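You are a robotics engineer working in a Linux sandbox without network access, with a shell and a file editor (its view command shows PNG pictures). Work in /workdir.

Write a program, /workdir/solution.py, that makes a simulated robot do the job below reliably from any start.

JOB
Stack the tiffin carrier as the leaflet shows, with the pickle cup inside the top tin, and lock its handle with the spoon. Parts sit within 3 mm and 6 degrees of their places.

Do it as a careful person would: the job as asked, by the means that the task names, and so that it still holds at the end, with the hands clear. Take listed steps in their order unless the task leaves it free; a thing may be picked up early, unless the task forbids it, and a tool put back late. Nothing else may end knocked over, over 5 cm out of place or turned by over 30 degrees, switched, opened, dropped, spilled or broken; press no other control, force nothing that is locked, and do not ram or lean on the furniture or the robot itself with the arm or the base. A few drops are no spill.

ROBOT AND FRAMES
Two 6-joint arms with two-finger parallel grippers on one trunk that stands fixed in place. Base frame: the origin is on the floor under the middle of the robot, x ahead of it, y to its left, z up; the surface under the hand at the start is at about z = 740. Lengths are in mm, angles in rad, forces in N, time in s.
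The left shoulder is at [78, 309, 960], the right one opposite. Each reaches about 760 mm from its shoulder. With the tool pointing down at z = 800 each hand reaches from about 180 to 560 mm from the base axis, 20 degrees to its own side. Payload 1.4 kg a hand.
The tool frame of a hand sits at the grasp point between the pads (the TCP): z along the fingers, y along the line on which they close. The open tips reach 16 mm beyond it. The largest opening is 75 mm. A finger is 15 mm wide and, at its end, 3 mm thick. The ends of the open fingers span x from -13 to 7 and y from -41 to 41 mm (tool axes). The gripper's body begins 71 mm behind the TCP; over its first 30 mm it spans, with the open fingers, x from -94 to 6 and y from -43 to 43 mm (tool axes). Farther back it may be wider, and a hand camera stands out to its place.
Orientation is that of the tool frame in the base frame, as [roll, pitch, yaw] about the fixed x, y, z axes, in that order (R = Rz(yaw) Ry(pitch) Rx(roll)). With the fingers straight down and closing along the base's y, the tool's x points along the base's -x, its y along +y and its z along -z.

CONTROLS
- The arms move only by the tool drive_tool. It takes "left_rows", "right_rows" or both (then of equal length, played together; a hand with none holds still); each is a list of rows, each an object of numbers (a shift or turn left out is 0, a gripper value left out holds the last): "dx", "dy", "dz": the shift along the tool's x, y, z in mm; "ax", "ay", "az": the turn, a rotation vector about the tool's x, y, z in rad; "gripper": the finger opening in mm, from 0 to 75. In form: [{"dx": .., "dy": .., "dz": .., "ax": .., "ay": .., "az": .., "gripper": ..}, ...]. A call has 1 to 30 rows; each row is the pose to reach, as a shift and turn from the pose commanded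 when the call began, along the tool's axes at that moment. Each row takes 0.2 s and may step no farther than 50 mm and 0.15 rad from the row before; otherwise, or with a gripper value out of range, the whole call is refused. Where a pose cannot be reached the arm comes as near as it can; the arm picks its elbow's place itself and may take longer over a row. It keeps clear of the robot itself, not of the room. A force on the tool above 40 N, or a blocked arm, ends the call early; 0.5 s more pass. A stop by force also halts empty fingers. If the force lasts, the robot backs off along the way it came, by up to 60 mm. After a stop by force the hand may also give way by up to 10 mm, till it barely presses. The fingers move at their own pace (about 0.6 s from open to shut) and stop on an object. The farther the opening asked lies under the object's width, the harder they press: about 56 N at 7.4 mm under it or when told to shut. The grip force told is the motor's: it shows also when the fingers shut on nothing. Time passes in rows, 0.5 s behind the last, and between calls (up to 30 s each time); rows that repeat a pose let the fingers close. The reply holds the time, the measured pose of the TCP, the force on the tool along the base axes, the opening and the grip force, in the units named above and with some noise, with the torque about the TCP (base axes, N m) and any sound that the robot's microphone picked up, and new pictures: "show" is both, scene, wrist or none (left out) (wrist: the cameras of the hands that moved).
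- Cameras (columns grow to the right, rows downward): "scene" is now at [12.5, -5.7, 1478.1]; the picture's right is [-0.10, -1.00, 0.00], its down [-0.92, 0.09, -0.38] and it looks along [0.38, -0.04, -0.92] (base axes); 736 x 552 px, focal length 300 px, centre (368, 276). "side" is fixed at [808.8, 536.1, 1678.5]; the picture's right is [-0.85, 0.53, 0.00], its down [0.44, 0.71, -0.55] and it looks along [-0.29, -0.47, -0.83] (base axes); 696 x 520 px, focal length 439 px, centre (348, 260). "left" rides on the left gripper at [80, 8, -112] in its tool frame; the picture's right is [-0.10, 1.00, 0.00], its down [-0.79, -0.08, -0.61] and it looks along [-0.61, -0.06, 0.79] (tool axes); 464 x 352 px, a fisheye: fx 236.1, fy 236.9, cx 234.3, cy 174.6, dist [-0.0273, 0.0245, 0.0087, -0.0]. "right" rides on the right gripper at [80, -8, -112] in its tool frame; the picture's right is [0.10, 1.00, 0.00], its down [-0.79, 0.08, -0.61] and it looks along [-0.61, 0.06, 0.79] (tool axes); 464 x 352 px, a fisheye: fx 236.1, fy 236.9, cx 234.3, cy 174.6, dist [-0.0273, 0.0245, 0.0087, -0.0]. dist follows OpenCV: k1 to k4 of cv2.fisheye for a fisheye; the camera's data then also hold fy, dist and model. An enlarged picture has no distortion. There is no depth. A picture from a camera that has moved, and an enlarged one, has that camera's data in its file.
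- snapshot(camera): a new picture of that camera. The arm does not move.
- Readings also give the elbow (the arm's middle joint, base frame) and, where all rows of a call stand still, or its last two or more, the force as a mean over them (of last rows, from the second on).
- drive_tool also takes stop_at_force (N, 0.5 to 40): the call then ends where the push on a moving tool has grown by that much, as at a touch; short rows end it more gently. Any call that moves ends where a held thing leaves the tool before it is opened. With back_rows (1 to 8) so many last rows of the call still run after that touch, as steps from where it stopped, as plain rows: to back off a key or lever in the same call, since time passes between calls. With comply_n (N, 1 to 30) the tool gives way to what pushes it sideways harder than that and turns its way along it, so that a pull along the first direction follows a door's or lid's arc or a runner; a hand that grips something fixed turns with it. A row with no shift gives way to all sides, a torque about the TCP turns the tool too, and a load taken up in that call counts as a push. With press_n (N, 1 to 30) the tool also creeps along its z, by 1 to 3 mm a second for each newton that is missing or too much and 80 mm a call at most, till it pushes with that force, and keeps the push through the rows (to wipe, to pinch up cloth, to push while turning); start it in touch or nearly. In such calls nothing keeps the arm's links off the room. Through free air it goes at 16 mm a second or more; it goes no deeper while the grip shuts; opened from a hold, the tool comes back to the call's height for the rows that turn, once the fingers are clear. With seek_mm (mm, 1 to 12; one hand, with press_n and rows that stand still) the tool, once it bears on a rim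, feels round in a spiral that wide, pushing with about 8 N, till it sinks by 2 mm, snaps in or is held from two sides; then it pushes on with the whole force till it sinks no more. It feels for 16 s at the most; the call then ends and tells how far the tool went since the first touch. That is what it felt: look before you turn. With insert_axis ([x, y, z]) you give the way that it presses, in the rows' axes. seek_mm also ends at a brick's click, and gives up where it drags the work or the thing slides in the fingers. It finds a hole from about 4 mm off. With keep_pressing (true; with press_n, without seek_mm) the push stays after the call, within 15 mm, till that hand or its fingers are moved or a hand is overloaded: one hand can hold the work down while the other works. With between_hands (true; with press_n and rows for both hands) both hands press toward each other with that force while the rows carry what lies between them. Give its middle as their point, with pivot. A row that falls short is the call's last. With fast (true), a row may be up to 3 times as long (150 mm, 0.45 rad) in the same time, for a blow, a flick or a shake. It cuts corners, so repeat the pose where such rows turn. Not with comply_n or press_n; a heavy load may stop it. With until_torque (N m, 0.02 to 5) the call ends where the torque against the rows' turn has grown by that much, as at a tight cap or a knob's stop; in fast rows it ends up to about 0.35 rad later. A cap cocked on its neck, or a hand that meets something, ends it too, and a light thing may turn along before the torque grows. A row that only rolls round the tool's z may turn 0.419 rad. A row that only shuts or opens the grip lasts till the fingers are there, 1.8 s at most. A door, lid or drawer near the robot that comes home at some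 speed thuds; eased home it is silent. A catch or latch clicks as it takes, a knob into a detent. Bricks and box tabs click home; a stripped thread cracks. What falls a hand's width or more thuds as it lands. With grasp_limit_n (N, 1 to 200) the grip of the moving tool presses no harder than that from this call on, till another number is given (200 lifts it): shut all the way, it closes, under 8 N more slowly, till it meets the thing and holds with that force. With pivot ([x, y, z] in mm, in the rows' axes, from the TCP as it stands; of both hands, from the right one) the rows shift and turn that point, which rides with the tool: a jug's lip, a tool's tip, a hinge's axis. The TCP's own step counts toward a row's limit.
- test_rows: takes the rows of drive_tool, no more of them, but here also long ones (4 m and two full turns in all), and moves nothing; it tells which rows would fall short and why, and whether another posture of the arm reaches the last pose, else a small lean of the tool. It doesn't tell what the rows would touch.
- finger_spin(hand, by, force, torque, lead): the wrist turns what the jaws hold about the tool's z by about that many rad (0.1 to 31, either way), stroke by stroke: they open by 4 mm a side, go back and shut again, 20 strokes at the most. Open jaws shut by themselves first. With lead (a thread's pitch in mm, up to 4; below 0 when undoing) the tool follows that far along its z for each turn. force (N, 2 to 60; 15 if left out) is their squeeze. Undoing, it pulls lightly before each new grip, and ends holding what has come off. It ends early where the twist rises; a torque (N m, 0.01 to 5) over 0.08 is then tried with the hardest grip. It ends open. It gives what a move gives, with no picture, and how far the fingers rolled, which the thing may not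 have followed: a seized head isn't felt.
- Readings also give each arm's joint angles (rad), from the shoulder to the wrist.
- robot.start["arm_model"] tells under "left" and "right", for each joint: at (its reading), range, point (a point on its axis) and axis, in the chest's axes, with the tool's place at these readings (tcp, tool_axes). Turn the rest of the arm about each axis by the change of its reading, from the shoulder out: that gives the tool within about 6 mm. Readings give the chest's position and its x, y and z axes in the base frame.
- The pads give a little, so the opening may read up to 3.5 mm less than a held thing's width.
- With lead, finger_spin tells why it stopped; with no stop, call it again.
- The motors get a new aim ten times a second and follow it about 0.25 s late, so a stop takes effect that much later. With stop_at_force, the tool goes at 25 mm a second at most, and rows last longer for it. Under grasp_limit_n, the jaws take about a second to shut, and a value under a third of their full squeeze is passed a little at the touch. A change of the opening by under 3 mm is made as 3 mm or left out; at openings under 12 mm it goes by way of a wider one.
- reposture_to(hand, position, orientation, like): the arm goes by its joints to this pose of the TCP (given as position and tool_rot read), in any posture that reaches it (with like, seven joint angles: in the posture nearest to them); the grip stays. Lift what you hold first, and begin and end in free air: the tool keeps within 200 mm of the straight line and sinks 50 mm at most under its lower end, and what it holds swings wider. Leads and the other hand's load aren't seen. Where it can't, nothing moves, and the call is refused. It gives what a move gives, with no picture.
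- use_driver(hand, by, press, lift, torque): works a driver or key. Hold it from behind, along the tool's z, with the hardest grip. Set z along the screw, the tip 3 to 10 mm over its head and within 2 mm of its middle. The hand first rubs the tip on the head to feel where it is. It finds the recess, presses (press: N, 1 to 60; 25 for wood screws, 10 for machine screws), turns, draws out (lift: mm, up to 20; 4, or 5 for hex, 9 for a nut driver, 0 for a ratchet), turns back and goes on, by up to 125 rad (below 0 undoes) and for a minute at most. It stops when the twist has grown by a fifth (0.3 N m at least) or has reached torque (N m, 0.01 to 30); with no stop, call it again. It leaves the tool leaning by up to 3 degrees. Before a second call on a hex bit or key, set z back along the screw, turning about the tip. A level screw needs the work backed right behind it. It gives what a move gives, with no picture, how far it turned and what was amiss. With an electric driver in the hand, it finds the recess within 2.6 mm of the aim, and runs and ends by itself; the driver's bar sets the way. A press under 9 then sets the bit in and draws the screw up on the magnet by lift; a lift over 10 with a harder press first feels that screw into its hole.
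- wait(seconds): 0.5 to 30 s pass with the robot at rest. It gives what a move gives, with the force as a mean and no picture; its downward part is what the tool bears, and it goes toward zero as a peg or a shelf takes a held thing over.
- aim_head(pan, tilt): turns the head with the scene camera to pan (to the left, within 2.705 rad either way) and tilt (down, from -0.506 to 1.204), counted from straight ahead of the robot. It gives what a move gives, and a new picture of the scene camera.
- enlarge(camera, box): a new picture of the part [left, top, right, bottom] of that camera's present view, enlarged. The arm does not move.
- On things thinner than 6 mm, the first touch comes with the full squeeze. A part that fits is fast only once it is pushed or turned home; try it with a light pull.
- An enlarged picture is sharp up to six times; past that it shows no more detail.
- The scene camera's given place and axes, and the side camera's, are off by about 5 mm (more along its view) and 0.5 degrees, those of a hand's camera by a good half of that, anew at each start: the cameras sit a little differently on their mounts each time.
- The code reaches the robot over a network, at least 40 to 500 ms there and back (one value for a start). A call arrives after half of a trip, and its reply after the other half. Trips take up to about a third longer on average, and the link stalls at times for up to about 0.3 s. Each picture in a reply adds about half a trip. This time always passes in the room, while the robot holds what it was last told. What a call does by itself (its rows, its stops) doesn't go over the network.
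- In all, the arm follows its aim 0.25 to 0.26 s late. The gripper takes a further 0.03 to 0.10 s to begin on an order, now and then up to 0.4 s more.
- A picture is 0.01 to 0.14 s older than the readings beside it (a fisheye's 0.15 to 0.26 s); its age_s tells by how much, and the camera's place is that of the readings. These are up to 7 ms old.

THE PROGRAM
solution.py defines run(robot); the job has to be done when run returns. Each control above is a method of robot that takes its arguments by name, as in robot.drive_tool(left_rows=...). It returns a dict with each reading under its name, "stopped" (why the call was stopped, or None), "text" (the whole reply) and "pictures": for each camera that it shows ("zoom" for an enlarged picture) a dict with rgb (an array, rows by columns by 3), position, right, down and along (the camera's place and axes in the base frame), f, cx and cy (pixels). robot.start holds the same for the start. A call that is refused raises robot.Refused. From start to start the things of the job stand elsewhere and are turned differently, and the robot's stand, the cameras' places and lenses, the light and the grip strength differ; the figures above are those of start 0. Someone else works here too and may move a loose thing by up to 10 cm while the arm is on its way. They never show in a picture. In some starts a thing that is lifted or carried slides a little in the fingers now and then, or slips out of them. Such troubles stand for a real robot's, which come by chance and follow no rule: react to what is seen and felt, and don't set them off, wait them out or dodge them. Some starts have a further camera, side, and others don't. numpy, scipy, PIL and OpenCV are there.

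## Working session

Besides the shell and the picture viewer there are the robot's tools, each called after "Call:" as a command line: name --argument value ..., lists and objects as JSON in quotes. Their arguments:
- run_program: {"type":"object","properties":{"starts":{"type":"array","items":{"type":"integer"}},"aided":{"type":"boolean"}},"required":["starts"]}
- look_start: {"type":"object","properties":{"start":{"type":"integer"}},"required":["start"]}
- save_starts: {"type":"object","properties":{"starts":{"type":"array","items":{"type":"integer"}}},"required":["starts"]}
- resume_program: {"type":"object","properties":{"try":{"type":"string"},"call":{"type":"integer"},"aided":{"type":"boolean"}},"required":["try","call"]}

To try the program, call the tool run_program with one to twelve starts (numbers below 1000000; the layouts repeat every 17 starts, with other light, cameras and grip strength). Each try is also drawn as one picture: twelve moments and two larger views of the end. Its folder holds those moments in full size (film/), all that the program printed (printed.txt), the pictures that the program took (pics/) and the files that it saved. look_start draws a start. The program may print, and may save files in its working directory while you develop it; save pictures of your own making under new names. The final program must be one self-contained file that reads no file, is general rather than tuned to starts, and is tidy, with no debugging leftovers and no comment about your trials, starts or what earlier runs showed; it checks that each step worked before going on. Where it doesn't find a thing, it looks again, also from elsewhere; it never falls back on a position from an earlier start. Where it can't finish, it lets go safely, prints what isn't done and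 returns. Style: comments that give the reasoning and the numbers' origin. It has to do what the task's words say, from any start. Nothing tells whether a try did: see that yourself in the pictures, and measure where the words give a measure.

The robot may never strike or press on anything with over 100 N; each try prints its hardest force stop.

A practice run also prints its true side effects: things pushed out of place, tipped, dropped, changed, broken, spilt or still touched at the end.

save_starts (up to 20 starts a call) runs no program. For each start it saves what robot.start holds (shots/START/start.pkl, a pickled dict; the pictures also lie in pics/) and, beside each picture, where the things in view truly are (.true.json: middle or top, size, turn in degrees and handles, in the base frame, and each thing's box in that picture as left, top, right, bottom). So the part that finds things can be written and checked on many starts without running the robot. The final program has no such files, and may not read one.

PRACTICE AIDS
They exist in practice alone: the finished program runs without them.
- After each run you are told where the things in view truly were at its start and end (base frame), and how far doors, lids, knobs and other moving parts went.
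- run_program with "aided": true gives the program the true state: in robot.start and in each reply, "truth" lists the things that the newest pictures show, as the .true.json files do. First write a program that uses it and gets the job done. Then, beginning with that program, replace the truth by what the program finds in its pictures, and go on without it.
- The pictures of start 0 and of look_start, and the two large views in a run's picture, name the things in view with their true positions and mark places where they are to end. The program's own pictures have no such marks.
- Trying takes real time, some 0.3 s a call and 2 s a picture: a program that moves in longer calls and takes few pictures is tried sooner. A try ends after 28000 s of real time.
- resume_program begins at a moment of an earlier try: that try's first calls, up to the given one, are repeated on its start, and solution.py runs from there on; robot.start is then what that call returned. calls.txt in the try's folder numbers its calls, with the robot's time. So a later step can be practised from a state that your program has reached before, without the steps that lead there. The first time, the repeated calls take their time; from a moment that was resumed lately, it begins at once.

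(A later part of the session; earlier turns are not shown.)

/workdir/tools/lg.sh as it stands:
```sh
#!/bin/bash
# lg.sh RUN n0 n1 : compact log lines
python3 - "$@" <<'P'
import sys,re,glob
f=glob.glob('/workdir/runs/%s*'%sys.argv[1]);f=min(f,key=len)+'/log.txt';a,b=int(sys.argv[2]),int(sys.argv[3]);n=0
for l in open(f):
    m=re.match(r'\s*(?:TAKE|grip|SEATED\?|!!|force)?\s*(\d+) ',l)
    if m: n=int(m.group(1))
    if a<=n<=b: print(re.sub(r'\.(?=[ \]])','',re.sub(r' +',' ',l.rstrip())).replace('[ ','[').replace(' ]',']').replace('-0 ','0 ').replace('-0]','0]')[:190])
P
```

```bash
cd /workdir && cat src/30_plan.py
```

```text
# ---------------------------------------------------------------- planning
# The gripper's shape, in tool axes, is from the task's figures and from side views: a
# finger is a triangle with a 12 mm tip at z = 16, upright on its +x side and slanting on
# the other, and it thickens from 3 mm at the tip to 26 mm at its root.


def finger_section(z):
    """A finger's least x and its thickness at this z."""
    return (np.interp(z, (-64, -50, -31, 16), (-94, -90, -50, -7)),
            np.interp(z, (-55, -12, 16), (26, 8, 3)))


def corners(middle, half):
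    return np.add(middle, np.multiply(half, list(itertools.product((-1, 1), repeat=3))))


def drum(radius, low, high, middle=(0, 0, 0)):
    return np.vstack([ring(radius, z, 0, count=20)[:, :3] for z in (low, high)]) + middle


def gripper_balls(opening):
    """Spheres (x, y, z, radius) that fill the gripper and its camera."""
    balls = []
    for z in (13, 6, -2, -11, -21, -32, -44, -56):
        back, thickness = finger_section(z)
        radius = max(thickness / 2, 3)
        for x in np.linspace(back + radius, 5 - radius, int((5 - back) / (1.2 * radius + 5)) + 1):
            balls += [(x, s * (opening + thickness) / 2, z, radius) for s in (-1, 1)]
    balls += [(x, y, -79, 14) for x in np.linspace(-83, -5, 6) for y in (-30, -10, 10, 30)]
    balls += [(-44, 0, z, 32) for z in (-110, -135, -166)]
    balls += [(x, 0, -124, 11) for x in range(-5, 75, 14)] + [(89, 0, -124, 25)]
    return np.array(balls, float)


def gripper_bodies(opening, fingers_only=False):
    """Convex bodies, 2 mm oversize, that cover the gripper in a picture."""
    bodies = []
    for s, levels in itertools.product((-1, 1), ((18, -12), (-12, -31), (-31, -50, -66))):
        bodies.append(np.array([(x, s * y, z) for z in levels
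                                for x in (finger_section(z)[0] - 2, 7)
                                for y in (opening / 2 - 1, opening / 2 + 2 + finger_section(z)[1])]))
    bodies.append(corners((-44, 0, -79), (52, 46, 15)))
    if not fingers_only:
        bodies += [drum(33, -200, -90, (-44, 0, 0)), corners((30, 0, -124), (50, 13, 8)),
                   corners((89, 0, -124), (20, 24, 20))]
    return bodies


def link_bodies(hand, tool):
    """Convex bodies that cover the wrist and the forearm in a picture."""
    ball = LINK_RADIUS * unit(np.array(list(itertools.product((-1, 0, 1), repeat=3))))
    motor, wrist, _, end, *_, elbow = link_points(hand, tool[None])[0]
    return [ball + motor] + [np.vstack([ball + end, ball + other]) for other in (wrist, elbow)]


def part_body(kind):
    """Points whose hull holds the part."""
    if kind == "handle":
        return np.vstack([corners((0, 0, 2.5), (71, 14, 2.5)), corners((0, 0, 23), (9, 32, 23))])
    if kind == "spoon":
        return np.vstack([corners((0, 0, 0), (100, 2.5, 2.5)), corners((BOWL, 0, -2), (15, 14, 3))])
    body = drum(RADIUS[kind], 0, HEIGHT[kind])
    if kind == "tin":
        return np.vstack([body, corners((0, 0, 36), (64, 11, 7))])
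    if kind == "frame":
        return np.vstack([body, corners((0, 0, POST_TOP), (60, 7, 0))])
    return body


def part_balls(kind):
    if kind == "spoon":
        rim = drum(1, 0, 0)[:20:2] * [17, 10, 0] + BOWL * X
        return np.array([(x, 0, 0, 4) for x in np.linspace(-96, 50, 10)] + [(*p, 5) for p in rim])
    if kind == "handle":
        return np.array([(x, y, 5, 6) for x in np.linspace(-66, 66, 9) for y in (-9, 9)]
                        + [(0, y, z, 10) for y in (-24, 24) for z in (10, 36)])
    points = [drum(RADIUS[kind] - 6, 7, max(HEIGHT[kind] - 7, 7)), [(0, 0, 7)]]
    if kind == "tin":
        points.append(corners((0, 0, 36), (58, 5, 0))[::2])
    if kind == "frame":
        points.append([(x, 0, z) for x in (-POST_X, POST_X) for z in range(30, 180, 20)])
    return np.pad(np.vstack(points), ((0, 0), (0, 1)), constant_values=7.0)


def moved_balls(place, balls):
    return np.column_stack([apply(place, balls[:, :3]), balls[:, 3]])


def laden_balls(opening, kind, in_hand):
    return np.vstack([gripper_balls(opening), moved_balls(in_hand, part_balls(kind))])


class Solid:
    """An obstacle: a box, or with a bore an upright tube (bore 0: a cylinder)."""

    def __init__(self, place, middle, half, bore=None):
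        self.place, self.half, self.bore = place @ pose(middle), np.array(half, float), bore

    def distance(self, points):
        local = np.abs((points - self.place[:3, 3]) @ self.place[:3, :3])
        if self.bore is None:
            beyond = local - self.half
        else:
            radius = np.hypot(local[..., 0], local[..., 1])
            wall = np.maximum(radius - self.half[0], self.bore - radius)
            beyond = np.stack([wall, local[..., 2] - self.half[2]], axis=-1)
        return norm(np.maximum(beyond, 0)) + np.minimum(beyond.max(axis=-1), 0)


def block(x0, x1, y0, y1, z0, z1):
    low, high = np.array([x0, y0, z0]), np.array([x1, y1, z1])
    return Solid(np.eye(4), (low + high) / 2, (high - low) / 2)


def part_solids(kind, place):
    if kind == "handle":
        return [Solid(place, (0, 0, 2.5), (71, 14, 2.5)), Solid(place, (0, 0, 23), (9, 32, 23))]
    if kind == "spoon":
        return [Solid(place, (0, 0, -8), (100, 20, 14))]  # with the rest under it
    radius, half = RADIUS[kind], HEIGHT[kind] / 2
    solids = [Solid(place, Z * half, (radius, radius, half), 53 if kind == "tin" else 0)]
    for s in (-1, 1):
        if kind == "tin":
            solids.append(Solid(place, (59 * s, 0, 36), (5, 11, 7)))
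        if kind == "frame":
            solids.append(Solid(place, (POST_X * s, 0, POST_TOP / 2), (1.5, 7, POST_TOP / 2)))
    return solids


def plate_moved(ahead):
    """The robot's mounting plate, which overhangs the table's near edge."""
    return block(-80, PLATE_FRONT + ahead, -440, 440, 785, 860)


# The plate, the head column and the arms' feet, from the cameras' pictures.
PLATE_FRONT = 162
ROBOT = [plate_moved(0), Solid(np.eye(4), (0, 0, 1200), (50, 50, 400), 0)]
ROBOT += [Solid(np.eye(4), foot, (50, 50, 120), 0) for foot in ARM_FOOT.values()]


def least_gaps(points, radii, solids):
    """For each set of balls, the least gap to the obstacles, up to 60 mm."""
    gaps, middles = np.full(len(points), 60.0), points.mean(axis=1)
    extent = (norm(points - middles[:, None]) + radii).max()
    for solid in solids:
        near = solid.distance(middles) < extent + 60
        if near.any():
            gaps[near] = np.minimum(gaps[near], (solid.distance(points[near]) - radii).min(axis=1))
    return gaps


def off_plate(readings, opening):
    """The poses, moved just so far off the robot's plate that the robot doesn't stop short."""
    balls = gripper_balls(opening)
    points, radii = apply(readings, balls[:, :3]), np.minimum(balls[:, 3], 13)  # no oversize here
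    gaps = np.array([least_gaps(points + step, radii, ROBOT[:1]) for step in (0 * X, X, Y, Z)])
    return shifted(readings, (np.maximum(3 - gaps[0], 0) * (gaps[1:] - gaps[0])).T)


def clearance(hand, tools, balls, solids):
    """At each tool pose, the least gap that the arm and the balls on its tool leave."""
    points, radii = apply(tools, balls[:, :3]), balls[:, 3]
    # Fingertips and held parts may come right down to the table; larger balls may not.
    over_table = (points[..., 2] - radii - TABLE + np.where(radii < 13, 25, 0)).min(axis=1)
    return np.minimum.reduce([over_table, least_gaps(points, radii, solids),
                              least_gaps(link_points(hand, tools), LINK_RADIUS, solids)])


class Grasp:
    """A way to hold a part. Grasps of one family differ only by the part's symmetry."""

    def __init__(self, kind, family, point, depth, yaw, lean, cost, roll=0.0, span=None):
        """The fingers' lowest corner lies depth under the point, their overlap centred on it."""
        self.family, self.lean, self.cost = (family, lean), lean, cost
        self.width, self.opening = span or SPANS[kind]
        axes = tool_axes(yaw, lean, roll)
        down, ahead = rot(Y * lean) @ Z, rot(Y * lean) @ X
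        outline = np.array([(5, 0, -64), (5, 0, 16), (-7, 0, 16), (-50, 0, -31)], float)
        rise = (outline[1] - outline) @ down
        middle = (np.interp(depth, rise[1::-1], outline[1::-1] @ ahead)
                  + np.interp(depth, rise[1:], outline[1:] @ ahead)) / 2
        self.pad = middle * ahead + (outline[1] @ down - depth) * down
        self.tool = pose(point - axes @ self.pad, axes)  # in the part's axes
        # The way in has two stops: just over the part, and before that one drawn back along
        # the fingers, from where the hand's camera sees the part beyond the fingertips.
        top = POST_TOP if kind == "frame" else HEIGHT[kind]
        back = -Z / np.cos(lean)
        over = (back if kind == "frame" else -down) * (top - point[2] + depth + 8)
        self.way_in = np.array([pose(over + 32 * back), pose(over), np.eye(4)])


# The opening that the fingers read on each part, and the opening with which they come to it.
SPANS = {"tin": (3.2, 22), "frame": (2.7, 24), "lid": (18.4, 36), "cup": (44.5, 58),
         "handle": (17.5, 38), "spoon": (4.5, 15)}
SHANK_HOLD = 18.0  # as near the spoon's bowl as its rest's block at x = 31 allows


def grasps_of(kind):
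    """Ways to hold a part, each with a cost; a strong lean is for reach only."""
    def leans(*degrees, best=15):
        return [(d * DEG, ((d - best) / 22) ** 2) for d in degrees]

    grasps, half_turns = [], (0, np.pi)
    if kind == "tin":  # by the wall, clear of the lugs
        for angle, flip, way, (lean, cost) in itertools.product(
                np.arange(50, 131, 10) * DEG, half_turns, (-1, 1), leans(*range(0, 61, 10))):
            # At the strongest lean, only a shallow hold keeps the hand's camera off the table.
            z, depth, cost = (41, 15, cost) if lean < 55 * DEG else (44, 9, cost + 8)
            grasps.append(Grasp(kind, (angle, way), rot(Z * (angle + flip)) @ (54, 0, z), depth,
                                angle + flip + way * np.pi / 2, lean, cost))
    elif kind == "frame":  # by a post's faces or its edges, under the window
        for flip, (lean, cost) in itertools.product(half_turns, leans(0, 10, 20, 30, 40, 50)):
            post = rot(Z * flip) @ (POST_X, 0, 150)
            for yaw in (-90, 90):
                grasps.append(Grasp(kind, yaw, post, 16, flip + yaw * DEG, lean, cost))
            for yaw in (0, 180):
                grasps.append(Grasp(kind, yaw, post, 16, flip + yaw * DEG, lean, cost + 2,
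                                    span=(13.5, 36)))
    elif kind in ROUND:  # the lid by its knob, the cup across
        z, depth = (10.5, 5.5) if kind == "lid" else (19, 8)
        for yaw, (lean, cost) in itertools.product(
                np.arange(0, 360, 10) * DEG, leans(10, 20, 30, 38, 46)):
            grasps.append(Grasp(kind, None, Z * z, depth, yaw, lean, cost))
    elif kind == "bowl":
        # The spoon by its bowl's rim, where it can pivot up and down. The fingers have to meet
        # it squarely: 20 degrees askew, it rolls out from between them. Upright, they hide it.
        for roll, (lean, cost) in itertools.product((-5, 0, 5), leans(0, 10, 20, 30, best=30)):
            grasps.append(Grasp("spoon", roll, X * BOWL, 13, np.pi, lean,
                                cost + abs(roll) / 3, roll * DEG, span=(26.5, 42)))
    elif kind == "handle":  # by the top of the arch, across it or from end to end
        for flip, (lean, cost) in itertools.product(half_turns, leans(0, 10, 20, 30, 40, best=5)):
            grasps += [Grasp(kind, "across", Z * 41, 9, flip + np.pi / 2, lean, cost),
                       Grasp(kind, "along", Z * 39, 8, flip, lean, cost + 3, span=(63, 75))]
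    else:
        # The spoon by its shank; rolled where the robot's plate is in the way. It may be let go
        # 7.5 degrees off the flat on which it lay, and still settles on that; so much a family
        # spans. The wrist can't roll at the stack as far as the last family does, which leaves
        # the spoon on its next flat.
        families = [(roll, roll - 7.5) for roll in np.arange(-30, 8, 7.5)] + [(-15, -45, -52.5)]
        for rolls, (lean, cost) in itertools.product(families, leans(0, 10, 20, 30, best=22)):
            grasps += [Grasp(kind, rolls, X * SHANK_HOLD, 4.5, np.pi, lean,
                             cost + ((roll + 8) / 25) ** 2, -roll * DEG) for roll in rolls]
    return grasps


GRASPS = {kind: grasps_of(kind) for kind in [*HEIGHT, "bowl"]}
LEAST_ROOM, LEAST_GAP = 0.14, 5.0  # rad to a joint's end, mm to an obstacle


def strain(hand, sweeps, balls, solids):
    """Cost of each of many short moves (moves, poses, 4, 4); infinite where one can't be made.

    The tool is up to 6 degrees from where it reads, so joints need room left to correct that.
    """
    room = joint_room(hand, sweeps).min(axis=1)
    cost = np.full(len(sweeps), np.inf)
    able = room > LEAST_ROOM
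    if able.any():
        gap = clearance(hand, sweeps[able].reshape(-1, 4, 4), balls, solids)
        gap = gap.reshape(able.sum(), -1).min(axis=1)
        bend = joints_for(hand, sweeps[able])[..., 2].min(axis=1)
        spare = (UPPER_ARM + FOREARM) * (1 - np.cos(bend / 2))  # reach left, in mm
        cost[able] = np.where((gap > LEAST_GAP) & (spare > 6),
                              3 * np.exp((LEAST_ROOM - room[able]) / 0.09)
                              + 4 * np.exp((LEAST_GAP - np.maximum(gap, 0)) / 6)
                              + 4 * np.exp((18 - spare) / 12) + np.maximum(18 - spare, 0), np.inf)
    return cost


def own_cost(_, grasp):
    return grasp.cost


def best_by_family(hand, kind, place, solids, entry=None, further_cost=lambda *_: 0):
    """For each family, (cost, grasp) of its best grasp on a part at this place.

    entry lists the shifts from the place through which the held part has to come to it.
    """
    best = {}
    for opening in {grasp.opening for grasp in GRASPS[kind]}:
        grasps = [grasp for grasp in GRASPS[kind] if grasp.opening == opening]
        sweeps = place @ np.array([grasp.tool @ grasp.way_in for grasp in grasps])
        if entry is not None:
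            ends = np.vstack([entry, 0 * Z])
            sweeps = np.stack([shifted(sweeps[:, -1], shift)
                               for shift in [*ends, *(ends[1:] + ends[:-1]) / 2]], axis=1)
        costs = strain(hand, sweeps, gripper_balls(opening), solids)
        # Rolled fingers would bear on the table beside a spoon that lies there.
        tips = apply(sweeps[:, -1], corners((5, 0, 16), (0, opening / 2 + 2, 0)))[..., 2].min(axis=1)
        for grasp, cost in zip(grasps, costs + 2 * np.maximum(TABLE - tips, 0) ** 2):
            lowest = best.get(grasp.family, (np.inf,))[0]
            if cost < lowest and (cost := cost + further_cost(hand, grasp)) < lowest:
                best[grasp.family] = cost, grasp
    return best


def swung(hand, a, b, count):
    """Poses from a to b that swing round the arm's foot, which keeps them in its reach."""
    ends = []
    for tool in (a, b):
        wrist = apply(tool, WRIST_IN_TOOL[None])[0] - ARM_FOOT[hand]
        swing = np.arctan2(wrist[1], wrist[0])
        angles = Rotation.from_matrix(rot(-Z * swing) @ tool[:3, :3] @ FINGERS_DOWN).as_euler("ZXY")
        ends.append([swing, norm(wrist[:2]), wrist[2], *angles])
    swing, out, up, yaw, roll, pitch = np.linspace(*ends, count).T
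    axes = Rotation.from_euler("ZXY", np.c_[yaw + swing, roll, pitch]).as_matrix() @ FINGERS_DOWN
    tools = np.tile(np.eye(4), (count, 1, 1))
    tools[:, :3, :3] = axes
    tools[:, :3, 3] = (ARM_FOOT[hand] + np.c_[out * np.cos(swing), out * np.sin(swing), up]
                       - axes @ WRIST_IN_TOOL)
    return tools


def effort(tools):
    """Running length of a chain of poses, a radian counting as 300 mm."""
    turns = rotvec(tools[1:, :3, :3] @ np.swapaxes(tools[:-1, :3, :3], 1, 2))
    steps = np.maximum(norm(np.diff(tools[:, :3, 3], axis=0)), 300 * norm(turns))
    return np.r_[0, np.cumsum(steps)]


def paced(chain, stride):
    """Poses along a chain, stride mm apart at most, starting and ending gently."""
    along = effort(chain)
    count = int(np.ceil(along[-1] / stride))
    steps = np.ones(1) if count < 2 else np.r_[0.4, np.ones(count - 1), 0.55, 0.25]
    rows = []
    for length in np.cumsum(steps) / steps.sum() * along[-1]:
        index = np.interp(length, along, np.arange(len(chain)))
        low = min(int(index), len(chain) - 2)
        rows.append(between(chain[low], chain[low + 1], index - low))
    return rows


def route(hand, start, goal, balls, solids):
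    """A chain of poses from start to goal, raised and drawn in where it must be, or None."""
    def leg(a, b):
        return swung(hand, a, b, int(effort(swung(hand, a, b, 5))[-1] / 12) + 2)

    def detours(end):
        inward = unit((ARM_FOOT[hand] - end[:3, 3]) * [1, 1, 0])
        rises = {0} | {z - end[2, 3] for z in (860, 915, 950, 980, 1010) if z > end[2, 3]}
        sidesteps = [inward * back for back in (0, 60, 130, 220, -60)]
        sidesteps += [X * 80 + Y * 140 * np.sign(ARM_FOOT[hand][1])]  # round the back of a post
        ways = [leg(end, shifted(end, Z * up + step)) for up in sorted(rises) for step in sidesteps]
        for way in ways:
            gaps = clearance(hand, way, balls, solids)
            if joint_room(hand, way).min() > room and gaps.min() > min(gaps[0], 20) - 4:
                yield way, gaps[3:].min(initial=60) + 10  # near its ends, less has to do

    room = min(joint_room(hand, np.array([start, goal])).min() - 0.02, 0.05)
    pairs = sorted(itertools.product(detours(start), detours(goal)), key=lambda pair: norm(np.diff(
        np.array([start, *(way[-1] for way, _ in pair), goal])[:, :3, 3], axis=0)).sum())
    best, best_gap = None, 8.0
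    for (leaving, first_gap), (arriving, last_gap) in pairs:
        if min(first_gap, last_gap) <= best_gap:
            continue
        middle = leg(leaving[-1], arriving[-1])
        if joint_room(hand, middle).min() > room:
            gap = min(first_gap, clearance(hand, middle, balls, solids).min(), last_gap)
            if gap > best_gap:
                best, best_gap = np.concatenate([leaving, middle, arriving[::-1]]), gap + 1
            if gap > 26:  # covers the arm's sag and the cameras' error together
                break
    return best
```

```bash
cd /workdir && cat runs/048_start144/printed.txt | tail -20; tools/lg.sh 048_start144 560 650 | grep -v spoon_in_posts | cut -c1-220 | tail -100; cat exp/e33.py
```

```text
89 Trying again: the frame isn't where it was
384 Trying again: the left arm was stopped: practice drop of cup from 33
567 Trying again: the right arm was stopped: practice drop of spoon from 28
599 Trying again: the right arm was stopped: out of reach
638 Trying again: the right arm was stopped: out of reach
641 Trying again: no free way for the right arm
642 Trying again: no free way for the right arm
643 Trying again: the right arm was stopped: out of reach
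646 Not done, as the right arm was stopped: out of reach. Still to go on: spoon.
lid@53 fra@86 fra@102 tin@140 ok lid@192 ok tin@236 ok lid@284 ok tin@325 ok cup@368 cup@395 ok lid@447 ok han@491 ok spo@545 spo@583 spo@616 cpu 231
 563 sight_part spoon on table 0.91/0.91 [186.3 207.8 760.7] t14.9 y-91 d[0.4 -0.7 -0.3] r[0 0.1 -0.3] F[-2 -3 1] T 181 209 761 y-90 t15
 grip 564 0 -> 3.6 shift [13.1 -14.4 -10.2] skew [-2.8 1 -0.1] sag [1.1 -7.6 4.9 -3.4 -1.1 -0.4] F [-0.5 0.5 0.7]
DROPPED 567 spoon [185.9 207.7 768.2]
567 Trying again: the right arm was stopped: practice drop of spoon from 28
 grip 568 15 -> 14.9 shift [13.1 -14.4 -10.2] skew [-2.8 1 -0.1] sag [1.1 -7.6 4.9 -3.4 -1.1 -0.4] F [0.6 0.7 -1.7]
 571 examine frame 0.83/0.56 [350.7 0.2 740.6] t0.1 y-93 d[0 0 0.1] r[0 0 0] F[3 -1 2] T 351 0 740 y86 t0
 574 examine spoon 0.28/0.28 [770.3 -376.1 761] t15.0 y-87 d[2.3 -3.1 0] r[0 0 3.2] F[3 -1 2] T 179 208 761 y-90 t15
 574 examine spoon 0.30/0.30 [770 -377.2 761] t15.0 y93 d[2 -4.2 0] r[0 0 3.3] F[3 -1 2] T 179 208 761 y-90 t15
 575 examine spoon 0.12/0.12 [745.4 254.1 744.5] t1.0 y179 d[-2.8 0.8 0] r[0 0 -0.8] F[3 -1 2] T 179 208 761 y-90 t15
 575 examine spoon 0.12/0.12 [735.7 263 744.5] t1.0 y1 d[-12.6 9.7 0] r[0 0 0.8] F[3 -1 2] T 179 208 761 y-90 t15
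 576 examine spoon 0.22/0.22 [650.4 343.8 744.5] t1.0 y-83 d[0.3 1.6 0] r[0 0 -0.8] F[3 -1 2] T 179 208 761 y-90 t15
 576 examine spoon 0.16/0.16 [643.1 340.7 744.5] t1.0 y98 d[-7 -1.5 0] r[0 0 0.7] F[3 -1 2] T 179 208 761 y-90 t15
 577 examine spoon 0.16/0.16 [705.6 709.7 744.5] t1.0 y-145 d[-2.8 -0.7 0] r[0 0 0.1] F[3 -1 2] T 179 208 761 y-90 t15
 577 examine spoon 0.13/0.13 [708.1 712.4 744.5] t1.0 y34 d[-0.3 1.9 0] r[0 0 -0.6] F[3 -1 2] T 179 208 761 y-90 t15
 grip 578 75 -> 75.0 shift [0 0 0] skew [0 0 0] sag [0.5 -3.8 2.5 -1.7 -0.5 -0.2] F [1.1 -1.4 1.8]
 580 sight_part handle 0.72/0.44 [348 8.8 893.5] t1.8 y-92 d[-3.3 8.3 4.9] r[1.5 1.1 1.7] F[-3 -3 -2] T 351 0 889 y-94 t0
 582 examine spoon on table 0.85/0.85 [187.3 204.7 756.4] t21.6 y-91 d[-1.7 -1.3 -4.6] r[-1.4 -6.6 -0.8] F[-3 -3 -2] T 179 208 761 y-90 t15
 582 examine spoon on table 0.65/0.65 [187.1 193 772.3] t33.1 y-91 d[-1.9 -13 11.3] r[-3.5 -12 -0.3] F[-3 -3 -2] T 179 208 761 y-90 t15
 582 examine spoon on table 0.75/0.75 [187 216 740.1] t6.3 y-91 d[-2 10 -20.9] r[1.4 -21.1 -1.1] F[-3 -3 -2] T 179 208 761 y-90 t15
 582 examine spoon on table 0.84/0.84 [187.4 202.5 759.9] t24.9 y-91 d[-1.6 -3.5 -1.1] r[-1.8 20.2 -1.1] F[-3 -3 -2] T 179 208 761 y-90 t15
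 582 examine spoon on table 0.63/0.63 [188.1 195 773.7] t71.4 y-90 d[-0.9 -11 12.7] r[-5.4 3.7 -0.6] F[-3 -3 -2] T 179 208 761 y-90 t15
TAKE 583 t=1092 spoon right [187.3 201.4 761] -> [347 -68.6 899.3] lean 30 cost 4.5 [-15 -45 -52.5]
 grip 584 15 -> 14.7 shift [0 0 0] skew [0 0 0] sag [0.1 -0.9 0.6 -0.4 -0.1 -0.1] F [0.8 -1.7 1.1]
 586 sight_part spoon on table 0.94/0.65 [172.6 221.6 770.1] t16.6 y-90 d[-14.7 20.2 9.1] r[2.4 -1.4 1] F[-3 -4 -1] T 179 208 761 y-90 t15
 590 sight_part spoon on table 0.92/0.92 [187.4 202.7 762.4] t14.8 y-91 d[0.1 1.3 1.4] r[0.3 0.2 -0.3] F[-3 -4 0] T 179 208 761 y-90 t15
 592 sight_part spoon on table 0.89/0.89 [187 201.4 761.6] t15.1 y-91 d[-0.3 0 0.6] r[0 -0.1 0.1] F[2 3 0] T 179 208 761 y-90 t15
 597 sight_part spoon on table 0.86/0.84 [185.9 201.8 760.3] t15.0 y-91 d[-1.4 0.4 -0.7] r[0 0 -0.1] F[-1 -2 2] T 179 208 761 y-90 t15
 !! 599 None ["right hand out of reach, approached as far as the arm can: row 1 (row 1: the arm would meet the robot's body; short by 4.0 mm and 0.017 rad)"]
599 Trying again: the right arm was stopped: out of reach
 reposture 602 [181.9 161.5 824] [181.9, 163.1, 827.9] None
 604 examine frame 0.84/0.56 [350.7 0.2 740.7] t0.1 y-93 d[0 0 0.1] r[0 0 0] F[1 -1 0] T 351 0 740 y86 t0
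 607 examine spoon 0.28/0.28 [770.3 -376.1 761] t15.0 y-87 d[2.3 -3.1 0] r[0 0 3.3] F[1 -1 0] T 179 208 761 y-90 t15
 607 examine spoon 0.31/0.31 [769.8 -373.6 761] t15.0 y93 d[1.8 -0.6 0] r[0 0 3.3] F[1 -1 0] T 179 208 761 y-90 t15
 608 examine spoon 0.12/0.12 [745.7 253.9 744.5] t1.0 y179 d[-2.6 0.7 0] r[0 0 -1.1] F[1 -1 0] T 179 208 761 y-90 t15
 608 examine spoon 0.32/0.32 [749.7 249 744.5] t1.0 y3 d[1.4 -4.2 0] r[0 0 3.2] F[1 -1 0] T 179 208 761 y-90 t15
 609 examine spoon 0.22/0.22 [650.4 343.8 744.5] t1.0 y-83 d[0.3 1.5 0] r[0 0 -0.8] F[1 -1 0] T 179 208 761 y-90 t15
 609 examine spoon 0.16/0.16 [642.9 340.6 744.5] t1.0 y99 d[-7.2 -1.6 0] r[0 0 1] F[1 -1 0] T 179 208 761 y-90 t15
 610 examine spoon 0.16/0.16 [705.6 709.6 744.5] t1.0 y-145 d[-2.8 -0.8 0] r[0 0 0.1] F[1 -1 0] T 179 208 761 y-90 t15
 610 examine spoon 0.14/0.14 [708.1 712.3 744.5] t1.0 y34 d[-0.3 1.9 0] r[0 0 -0.6] F[1 -1 0] T 179 208 761 y-90 t15
 grip 611 75 -> 75.0 shift [0 0 0] skew [0 0 0] sag [2.2 2.1 3.2 -1.9 -4.8 0.3] F [1.2 0.4 0.3]
 613 sight_part handle 0.75/0.43 [347.5 8.9 894.4] t2.3 y-92 d[-3.8 8.4 5.6] r[2.1 1.1 2] F[-2 -2 -2] T 351 0 889 y-94 t0
 615 examine spoon on table 0.83/0.83 [188.1 204.6 752.8] t21.4 y-91 d[-0.9 1.6 -8.2] r[-1.9 -6.3 -1] F[-2 -2 -2] T 179 208 761 y-90 t15
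 615 examine spoon on table 0.68/0.68 [187.9 189.5 773.1] t27.8 y-91 d[-1.1 -13.5 12.1] r[-4.6 -17.5 -0.2] F[-2 -2 -2] T 179 208 761 y-90 t15
 615 examine spoon on table 0.73/0.73 [188 213 740.5] t3.1 y-91 d[-1 10 -20.5] r[0.2 -18.1 -1] F[-2 -2 -2] T 179 208 761 y-90 t15
 615 examine spoon on table 0.83/0.83 [188.2 201.4 757.6] t25.4 y-91 d[-0.8 -1.6 -3.4] r[-2.5 19.7 -1.4] F[-2 -2 -2] T 179 208 761 y-90 t15
 615 examine spoon on table 0.63/0.63 [188.9 189 775.5] t61.1 y-91 d[-0.1 -14 14.5] r[-5.4 14.1 -1.3] F[-2 -2 -2] T 179 208 761 y-90 t15
TAKE 616 t=1166 spoon right [188.2 198.8 761] -> [346.9 -68.6 899.4] lean 20 cost 4.3 [-15 -45 -52.5]
 grip 617 15 -> 14.9 shift [0 0 0] skew [0 0 0] sag [0.5 0.5 0.8 -0.5 -1.2 0.1] F [1.7 -0.5 0.9]
 619 sight_part spoon on table 0.95/0.53 [171.7 221.2 769.8] t16.4 y-90 d[-16.5 22.4 8.8] r[3 -1.2 0.7] F[-5 -6 0] T 179 208 761 y-90 t15
 623 sight_part spoon on table 0.92/0.92 [188.2 200.8 762] t14.9 y-91 d[0 2 1] r[-0.3 0.1 0.4] F[0 1 1] T 179 208 761 y-90 t15
 627 sight_part spoon on table 0.92/0.92 [188.9 198.4 760.8] t15.1 y-91 d[0.7 -0.3 -0.2] r[-0.1 -0.1 0] F[-1 -2 -1] T 179 208 761 y-90 t15
 632 sight_part spoon on table 0.93/0.93 [185.3 200 760.7] t14.9 y-91 d[-2.9 1.2 -0.3] r[0 0.1 0.1] F[3 2 4] T 178 209 761 y-91 t15
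 637 sight_part spoon on table 0.91/0.91 [187.3 199 760.4] t15.1 y-91 d[-0.9 0.2 -0.6] r[0 -0.1 0] F[3 -1 6] T 178 209 761 y-91 t15
 !! 638 None ["right hand out of reach, approached as far as the arm can: row 3 (row 3: the arm would meet the robot's body; short by 8.0 mm and 0.0 rad)"]
638 Trying again: the right arm was stopped: out of reach
 reposture 641 [180.1 160 796.5] [180.2, 161.0, 802.5] None
641 Trying again: no free way for the right arm
642 Trying again: no free way for the right arm
 !! 643 None ["right hand out of reach, approached as far as the arm can: row 8 (row 8: the arm would meet the robot's body; short by 10.0 mm and 0.0 rad)"]
643 Trying again: the right arm was stopped: out of reach
 !! 644 None ["right hand out of reach, approached as far as the arm can: row 4 (row 4: the arm would meet the robot's body; short by 5.0 mm and 0.0 rad)"]
 !! 645 None ["right hand out of reach, approached as far as the arm can: row 4 (row 4: the arm would meet the robot's body; short by 6.0 mm and 0.0 rad)"]
 !! 646 None ["right hand out of reach, approached as far as the arm can: row 2 (row 2: the arm would meet the robot's body; short by 34.0 mm and 0.0 rad)"]
646 Not done, as the right arm was stopped: out of reach Still to go on: spoon.

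# practice: drop the spoon once (and the handle or the cup), to exercise the recovery
_play = Arm.play
DROPS = []
def _dropping(s, aims, opening=None, **o):
    if not DROPS:
        g = np.random.default_rng(int(abs(sum(s.rig.lenses['scene']['position'])) * 100))
        DROPS.append({('handle', 'cup', 'tin')[int(g.integers(3))]: int(g.integers(4, 12)), 'spoon': int(g.integers(3, 13))})
        log('DROPS', DROPS)
    L = s.load
    if L and opening is None and L.kind in DROPS[0] and L.origin is not None:
        n = DROPS[0][L.kind] - getattr(L, 'rows', 0)
        L.rows = getattr(L, 'rows', 0) + len(aims)
        if n <= len(aims):
            del DROPS[0][L.kind]
            _play(s, aims[:max(n, 1)]); at = (s.tool @ L.in_hand)[:3, 3]
            _play(s, [s.aim] * 4, L.grasp.opening); _play(s, [s.aim] * 4, 0)
            log('DROPPED', Proxy.n, L.kind, at)
            return 'practice drop of %s from %.0f' % (L.kind, at[2] - TABLE)
    return _play(s, aims, opening, **o)
Arm.play = _dropping
```

```bash
cd /workdir && cat dev/hooks.py; cat tools/state.py; grep -n "plate" src/50_bench.py; ls tools
```

```text
# DEV HOOKS
import pickle, time, traceback, sys, builtins, base64
np.set_printoptions(precision=1, suppress=True, linewidth=200)
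LOG = []; STATES = {}; _logf = []
def log(*a):
    if not _logf: _logf.append(open('log.txt', 'w'))
    builtins.print(*a, file=_logf[0], flush=True)
def print(*a, **k):
    log(Proxy.n, *a); builtins.print(Proxy.n, *[str(x)[:110] for x in a])
class Proxy:
    n = 0; t = 0.0; last = None; F = np.zeros(3); truth = {}
    def __init__(s, r): s.r = r; s.start = r.start; s.Refused = r.Refused
    def __getattr__(s, k):
        f = getattr(s.r, k)
        def g(**a):
            out = f(**a); Proxy.n += 1; Proxy.last = out
            if out.get('time'): Proxy.t = out['time']
            if k == 'reposture_to': log('   reposture', Proxy.n, np.array(a['position']), out[a['hand'] + '_position'], out['stopped'])
            if k == 'drive_tool':
                h = 'left' if 'left_rows' in a else 'right'
                Proxy.F = np.array(out[h + '_wrist_force'])
                odd = [l for l in out['text'].split('\n') if 'out of reach' in l or not l.startswith(('left', 'right', 'chest', 'head', 'time', 'stops so far'))]
                if out['stopped'] or odd: log('   !!', Proxy.n, out['stopped'], odd)
                if norm(Proxy.F) > 12: log('   force', Proxy.n, Proxy.F, out[h + '_position'])
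            return out
        return g
NAMES = {'tiffin frame': 'frame', 'tiffin tin': 'tin', 'tin lid': 'lid', 'pickle cup': 'cup', 'carrying handle': 'handle', 'locking spoon': 'spoon'}
def true_of(kind, place):
    kind = kind.split()[0]
    T = [t for t in (Proxy.last or {}).get('truth') or [] if NAMES.get(t['name']) == kind]
    if not T: return ''
    t = min(T, key=lambda t: norm(np.array(t['centre']) - place[:3, 3] - Z * HEIGHT[kind] / 2))
    return 'T %d %d %.0f y%d t%d' % (*t['centre'][:2], t['centre'][2] - t['size'][2] / 2 * (kind != 'spoon'), t['yaw'], t['tilt'])
def note(who, kind, guess, view, fit, a=(), k={}):
    LOG.append(dict(n=getattr(view, 'n', Proxy.n), who=who, kind=kind, guess=guess, cam=view.place, a=a, k=k, fit=fit.place, share=fit.share, truth=(Proxy.last or {}).get('truth')))
    d, r = offset(guess, fit.place)
    log(' %3d %-10s %-6s %.2f/%.2f %s t%.1f y%.0f d%s r%s F%s %s' % (Proxy.n, who, kind, fit.share, fit.seen, fit.place[:3, 3], tilt_of(fit.place) / DEG, yaw_of(fit.place) / DEG, d, r / DEG, np.rint(Proxy.F).astype(int), true_of(kind, fit.place)))
_locate = locate
def locate(kind, guess, view, span, spread=FREE, turn=8 * DEG, riders=(), bodies=()):
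    fit = _locate(kind, guess, view, span, spread, turn, riders, bodies)
    fr = sys._getframe(1)
    while fr.f_code.co_name in ('<genexpr>', 'likeliest', 'locate_rolled'): fr = fr.f_back
    note(fr.f_code.co_name, kind, guess, view, fit, (span, spread, turn), dict(riders=riders, bodies=bodies))
    return fit
_triangulate = triangulate
def triangulate(place, sights, span, spread):
    fit = _triangulate(place, sights, span, spread)
    note('stereo', 'spoon', place, sights[1][1], fit, (span, spread), dict(bodies=sights[1][2]))
    if JOB:
        P = inv(JOB[0].bench.spoon_seat()) @ fit.place
        log('       tip', apply(P, -100 * X[None])[0], 'bowl', apply(P, BOWL * X[None])[0], 'rot', rotvec(P[:3, :3]) / DEG, 'shown %.0f' % shank_shown(fit.place[None], *sights[1][1:])[0])
    return fit
JOB = []
def after(cls, name, f):
    o = getattr(cls, name)
    def g(*a, **k):
        r = o(*a, **k); f(r, *a, **k); return r
    setattr(cls, name, g)
def before(cls, name, f):
    o = getattr(cls, name)
    def g(*a, **k):
        f(*a, **k); return o(*a, **k)
    setattr(cls, name, g)
SUMMARY = []
before(Job, "achieve", lambda s, *a: JOB.insert(0, s))
def _take(s, m, *a, **k):
    SUMMARY.append('%s@%d' % (m.part.kind[:3], Proxy.n))
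    log('TAKE', Proxy.n, 't=%.0f' % Proxy.t, m.part.kind, m.hand, m.part.place[:3, 3], '->', m.goal[:3, 3], 'lean %.0f cost %.1f' % (m.grasp.family[1] / DEG, m.cost), np.array(m.grasp.family[0]))
before(Job, 'close_on', _take)
after(Rig, 'enlarged', lambda r, *a, **k: setattr(r, 'n', Proxy.n))
after(Arm, 'grip', lambda r, s, o, **k: log('   grip', Proxy.n, o, '->', s.opening, 'shift', s.shift, 'skew', s.skew / DEG, 'sag', s.sag * 1000, 'F', Proxy.F))
after(Arm, 'seen_at', lambda r, s, t: LOG.append(dict(n=Proxy.n, who='seen', hand=s.hand, reading=s.reading, tool=t, load=s.load and s.load.kind)))
after(Job, 'sight_load', lambda r, s, arm: log('     in hand off', *[v * k for v, k in zip(offset(inv(arm.load.grasp.tool), arm.load.in_hand), (1, 1 / DEG))]))
before(Bench, 'accept', lambda s, p: log('SEATED?', Proxy.n, len(s.layers), p.kind, *[v * k for v, k in zip(offset(s.seat(), p.place), (1, 1 / DEG))]))
after(Bench, 'accept', lambda r, s, p: (SUMMARY.append('ok' if r else 'NO'), log('   ->', r)))
def freeze(o, memo):
    if isinstance(o, (Plan, Proxy)): return None
    if isinstance(o, dict): return {k: (('shape', v.shape) if k == 'rgb' else freeze(v, memo)) for k, v in o.items() if k not in ('pictures', 'truth')}
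    if isinstance(o, list): return [freeze(v, memo) for v in o]
    if type(o).__name__ in globals() and hasattr(o, '__dict__'):
        if id(o) not in memo:
            memo[id(o)] = d = {'__c': type(o).__name__}; d.update(freeze(o.__dict__, memo))
        return memo[id(o)]
    return o
def thaw(o, memo):
    if isinstance(o, list): return [thaw(v, memo) for v in o]
    if not isinstance(o, dict): return o
    if '__c' not in o: return {k: (np.zeros(v[1], np.uint8) if k == 'rgb' else thaw(v, memo)) for k, v in o.items()}
    if id(o) not in memo:
        c = globals()[o['__c']]; memo[id(o)] = x = c.__new__(c); x.__dict__.update({k: thaw(v, memo) for k, v in o.items() if k != '__c'})
    return memo[id(o)]
for _n in ('add_layer', 'lock'):
    if hasattr(Job, _n): before(Job, _n, lambda s, *a: STATES.__setitem__(Proxy.n, pickle.dumps(freeze(s, {}))))
def revive(robot, blob, n):
    job = thaw(pickle.loads(base64.b64decode(blob)), {}); job.rig.robot = robot; Proxy.n = n
    if not hasattr(job.rig, 'gains'): job.rig.gains = dict(scene=1, left=1, right=1)
    job.bench.plan = Plan(job.rig.overview()); return job
_run = run
def run(robot):
    try: _run(Proxy(robot))
    except Exception: builtins.print(traceback.format_exc()[-700:]); log(traceback.format_exc())
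    pickle.dump(LOG, open('log.pkl', 'wb')); pickle.dump(STATES, open('states.pkl', 'wb'))
    builtins.print(' '.join(SUMMARY), 'cpu %.0f' % time.process_time())
exec(open('/workdir/tools/lib.py').read())
for f in sorted(glob.glob('src/[4-9]*.py')): exec(compile(open(f).read(),f,'exec'))
_h=open('dev/hooks.py').read();exec(_h[_h.index('def thaw'):_h.index('for _n in')])
def state(run,n):
    d=min(glob.glob('runs/%s*'%run),key=len);S=pickle.load(open(d+'/states.pkl','rb'));k=max(k for k in S if k<=n)
    j=thaw(pickle.loads(S[k]),{})
    C=[l.split() for l in open(d+'/calls.txt')];m=max(int(c[0]) for c in C if c[3]=='snapshot' and int(c[0])<=n)
    j.bench.plan=Plan(View(load(picfile(d,m)),j.rig.head,gains_of(d,'scene')));return j
41:    def out_from_plate(self):
42:        """The shift that it needs in order to rise past the robot's plate."""
bias.py
cal.pkl
jumps.py
kin0.py
lg.sh
lib.py
m1.py
m2.py
m3.py
mkcal.py
mont.py
plan_all.sh
refit.py
regress.py
resume.py
show.py
showm.py
spoons.pkl
state.py
sub.py
t_arr.py
t_cand.py
t_chain.py
t_chainb.py
t_col.py
t_conv.py
t_cup.py
t_cup2.py
t_cup3.py
t_cupb.py
t_cupc.py
t_cupe.py
t_drop.py
t_end.py
t_fit.py
t_fit2.py
t_force.py
t_frame.py
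t_gap.py
t_gap2.py
t_handle.py
t_lean.py
t_lidtin.py
t_lift.py
t_links.py
t_lying.py
t_map.py
t_pass.py
t_plan.py
t_posts.py
t_probe.py
t_push.py
t_r2.py
t_reach.py
t_roll.py
t_rolled.py
t_room.py
t_rows.py
t_seat.py
t_sgap.py
t_site.py
t_sp2.py
t_sp3.py
t_spoon.py
t_steel.py
t_stereo.py
t_swerve.py
t_tin.py
t_tin2.py
t_tin3.py
t_tin4.py
t_tinres.py
t_two.py
t_wit.py
t_wood.py
t_wrist.py
truth.py
v.py
```

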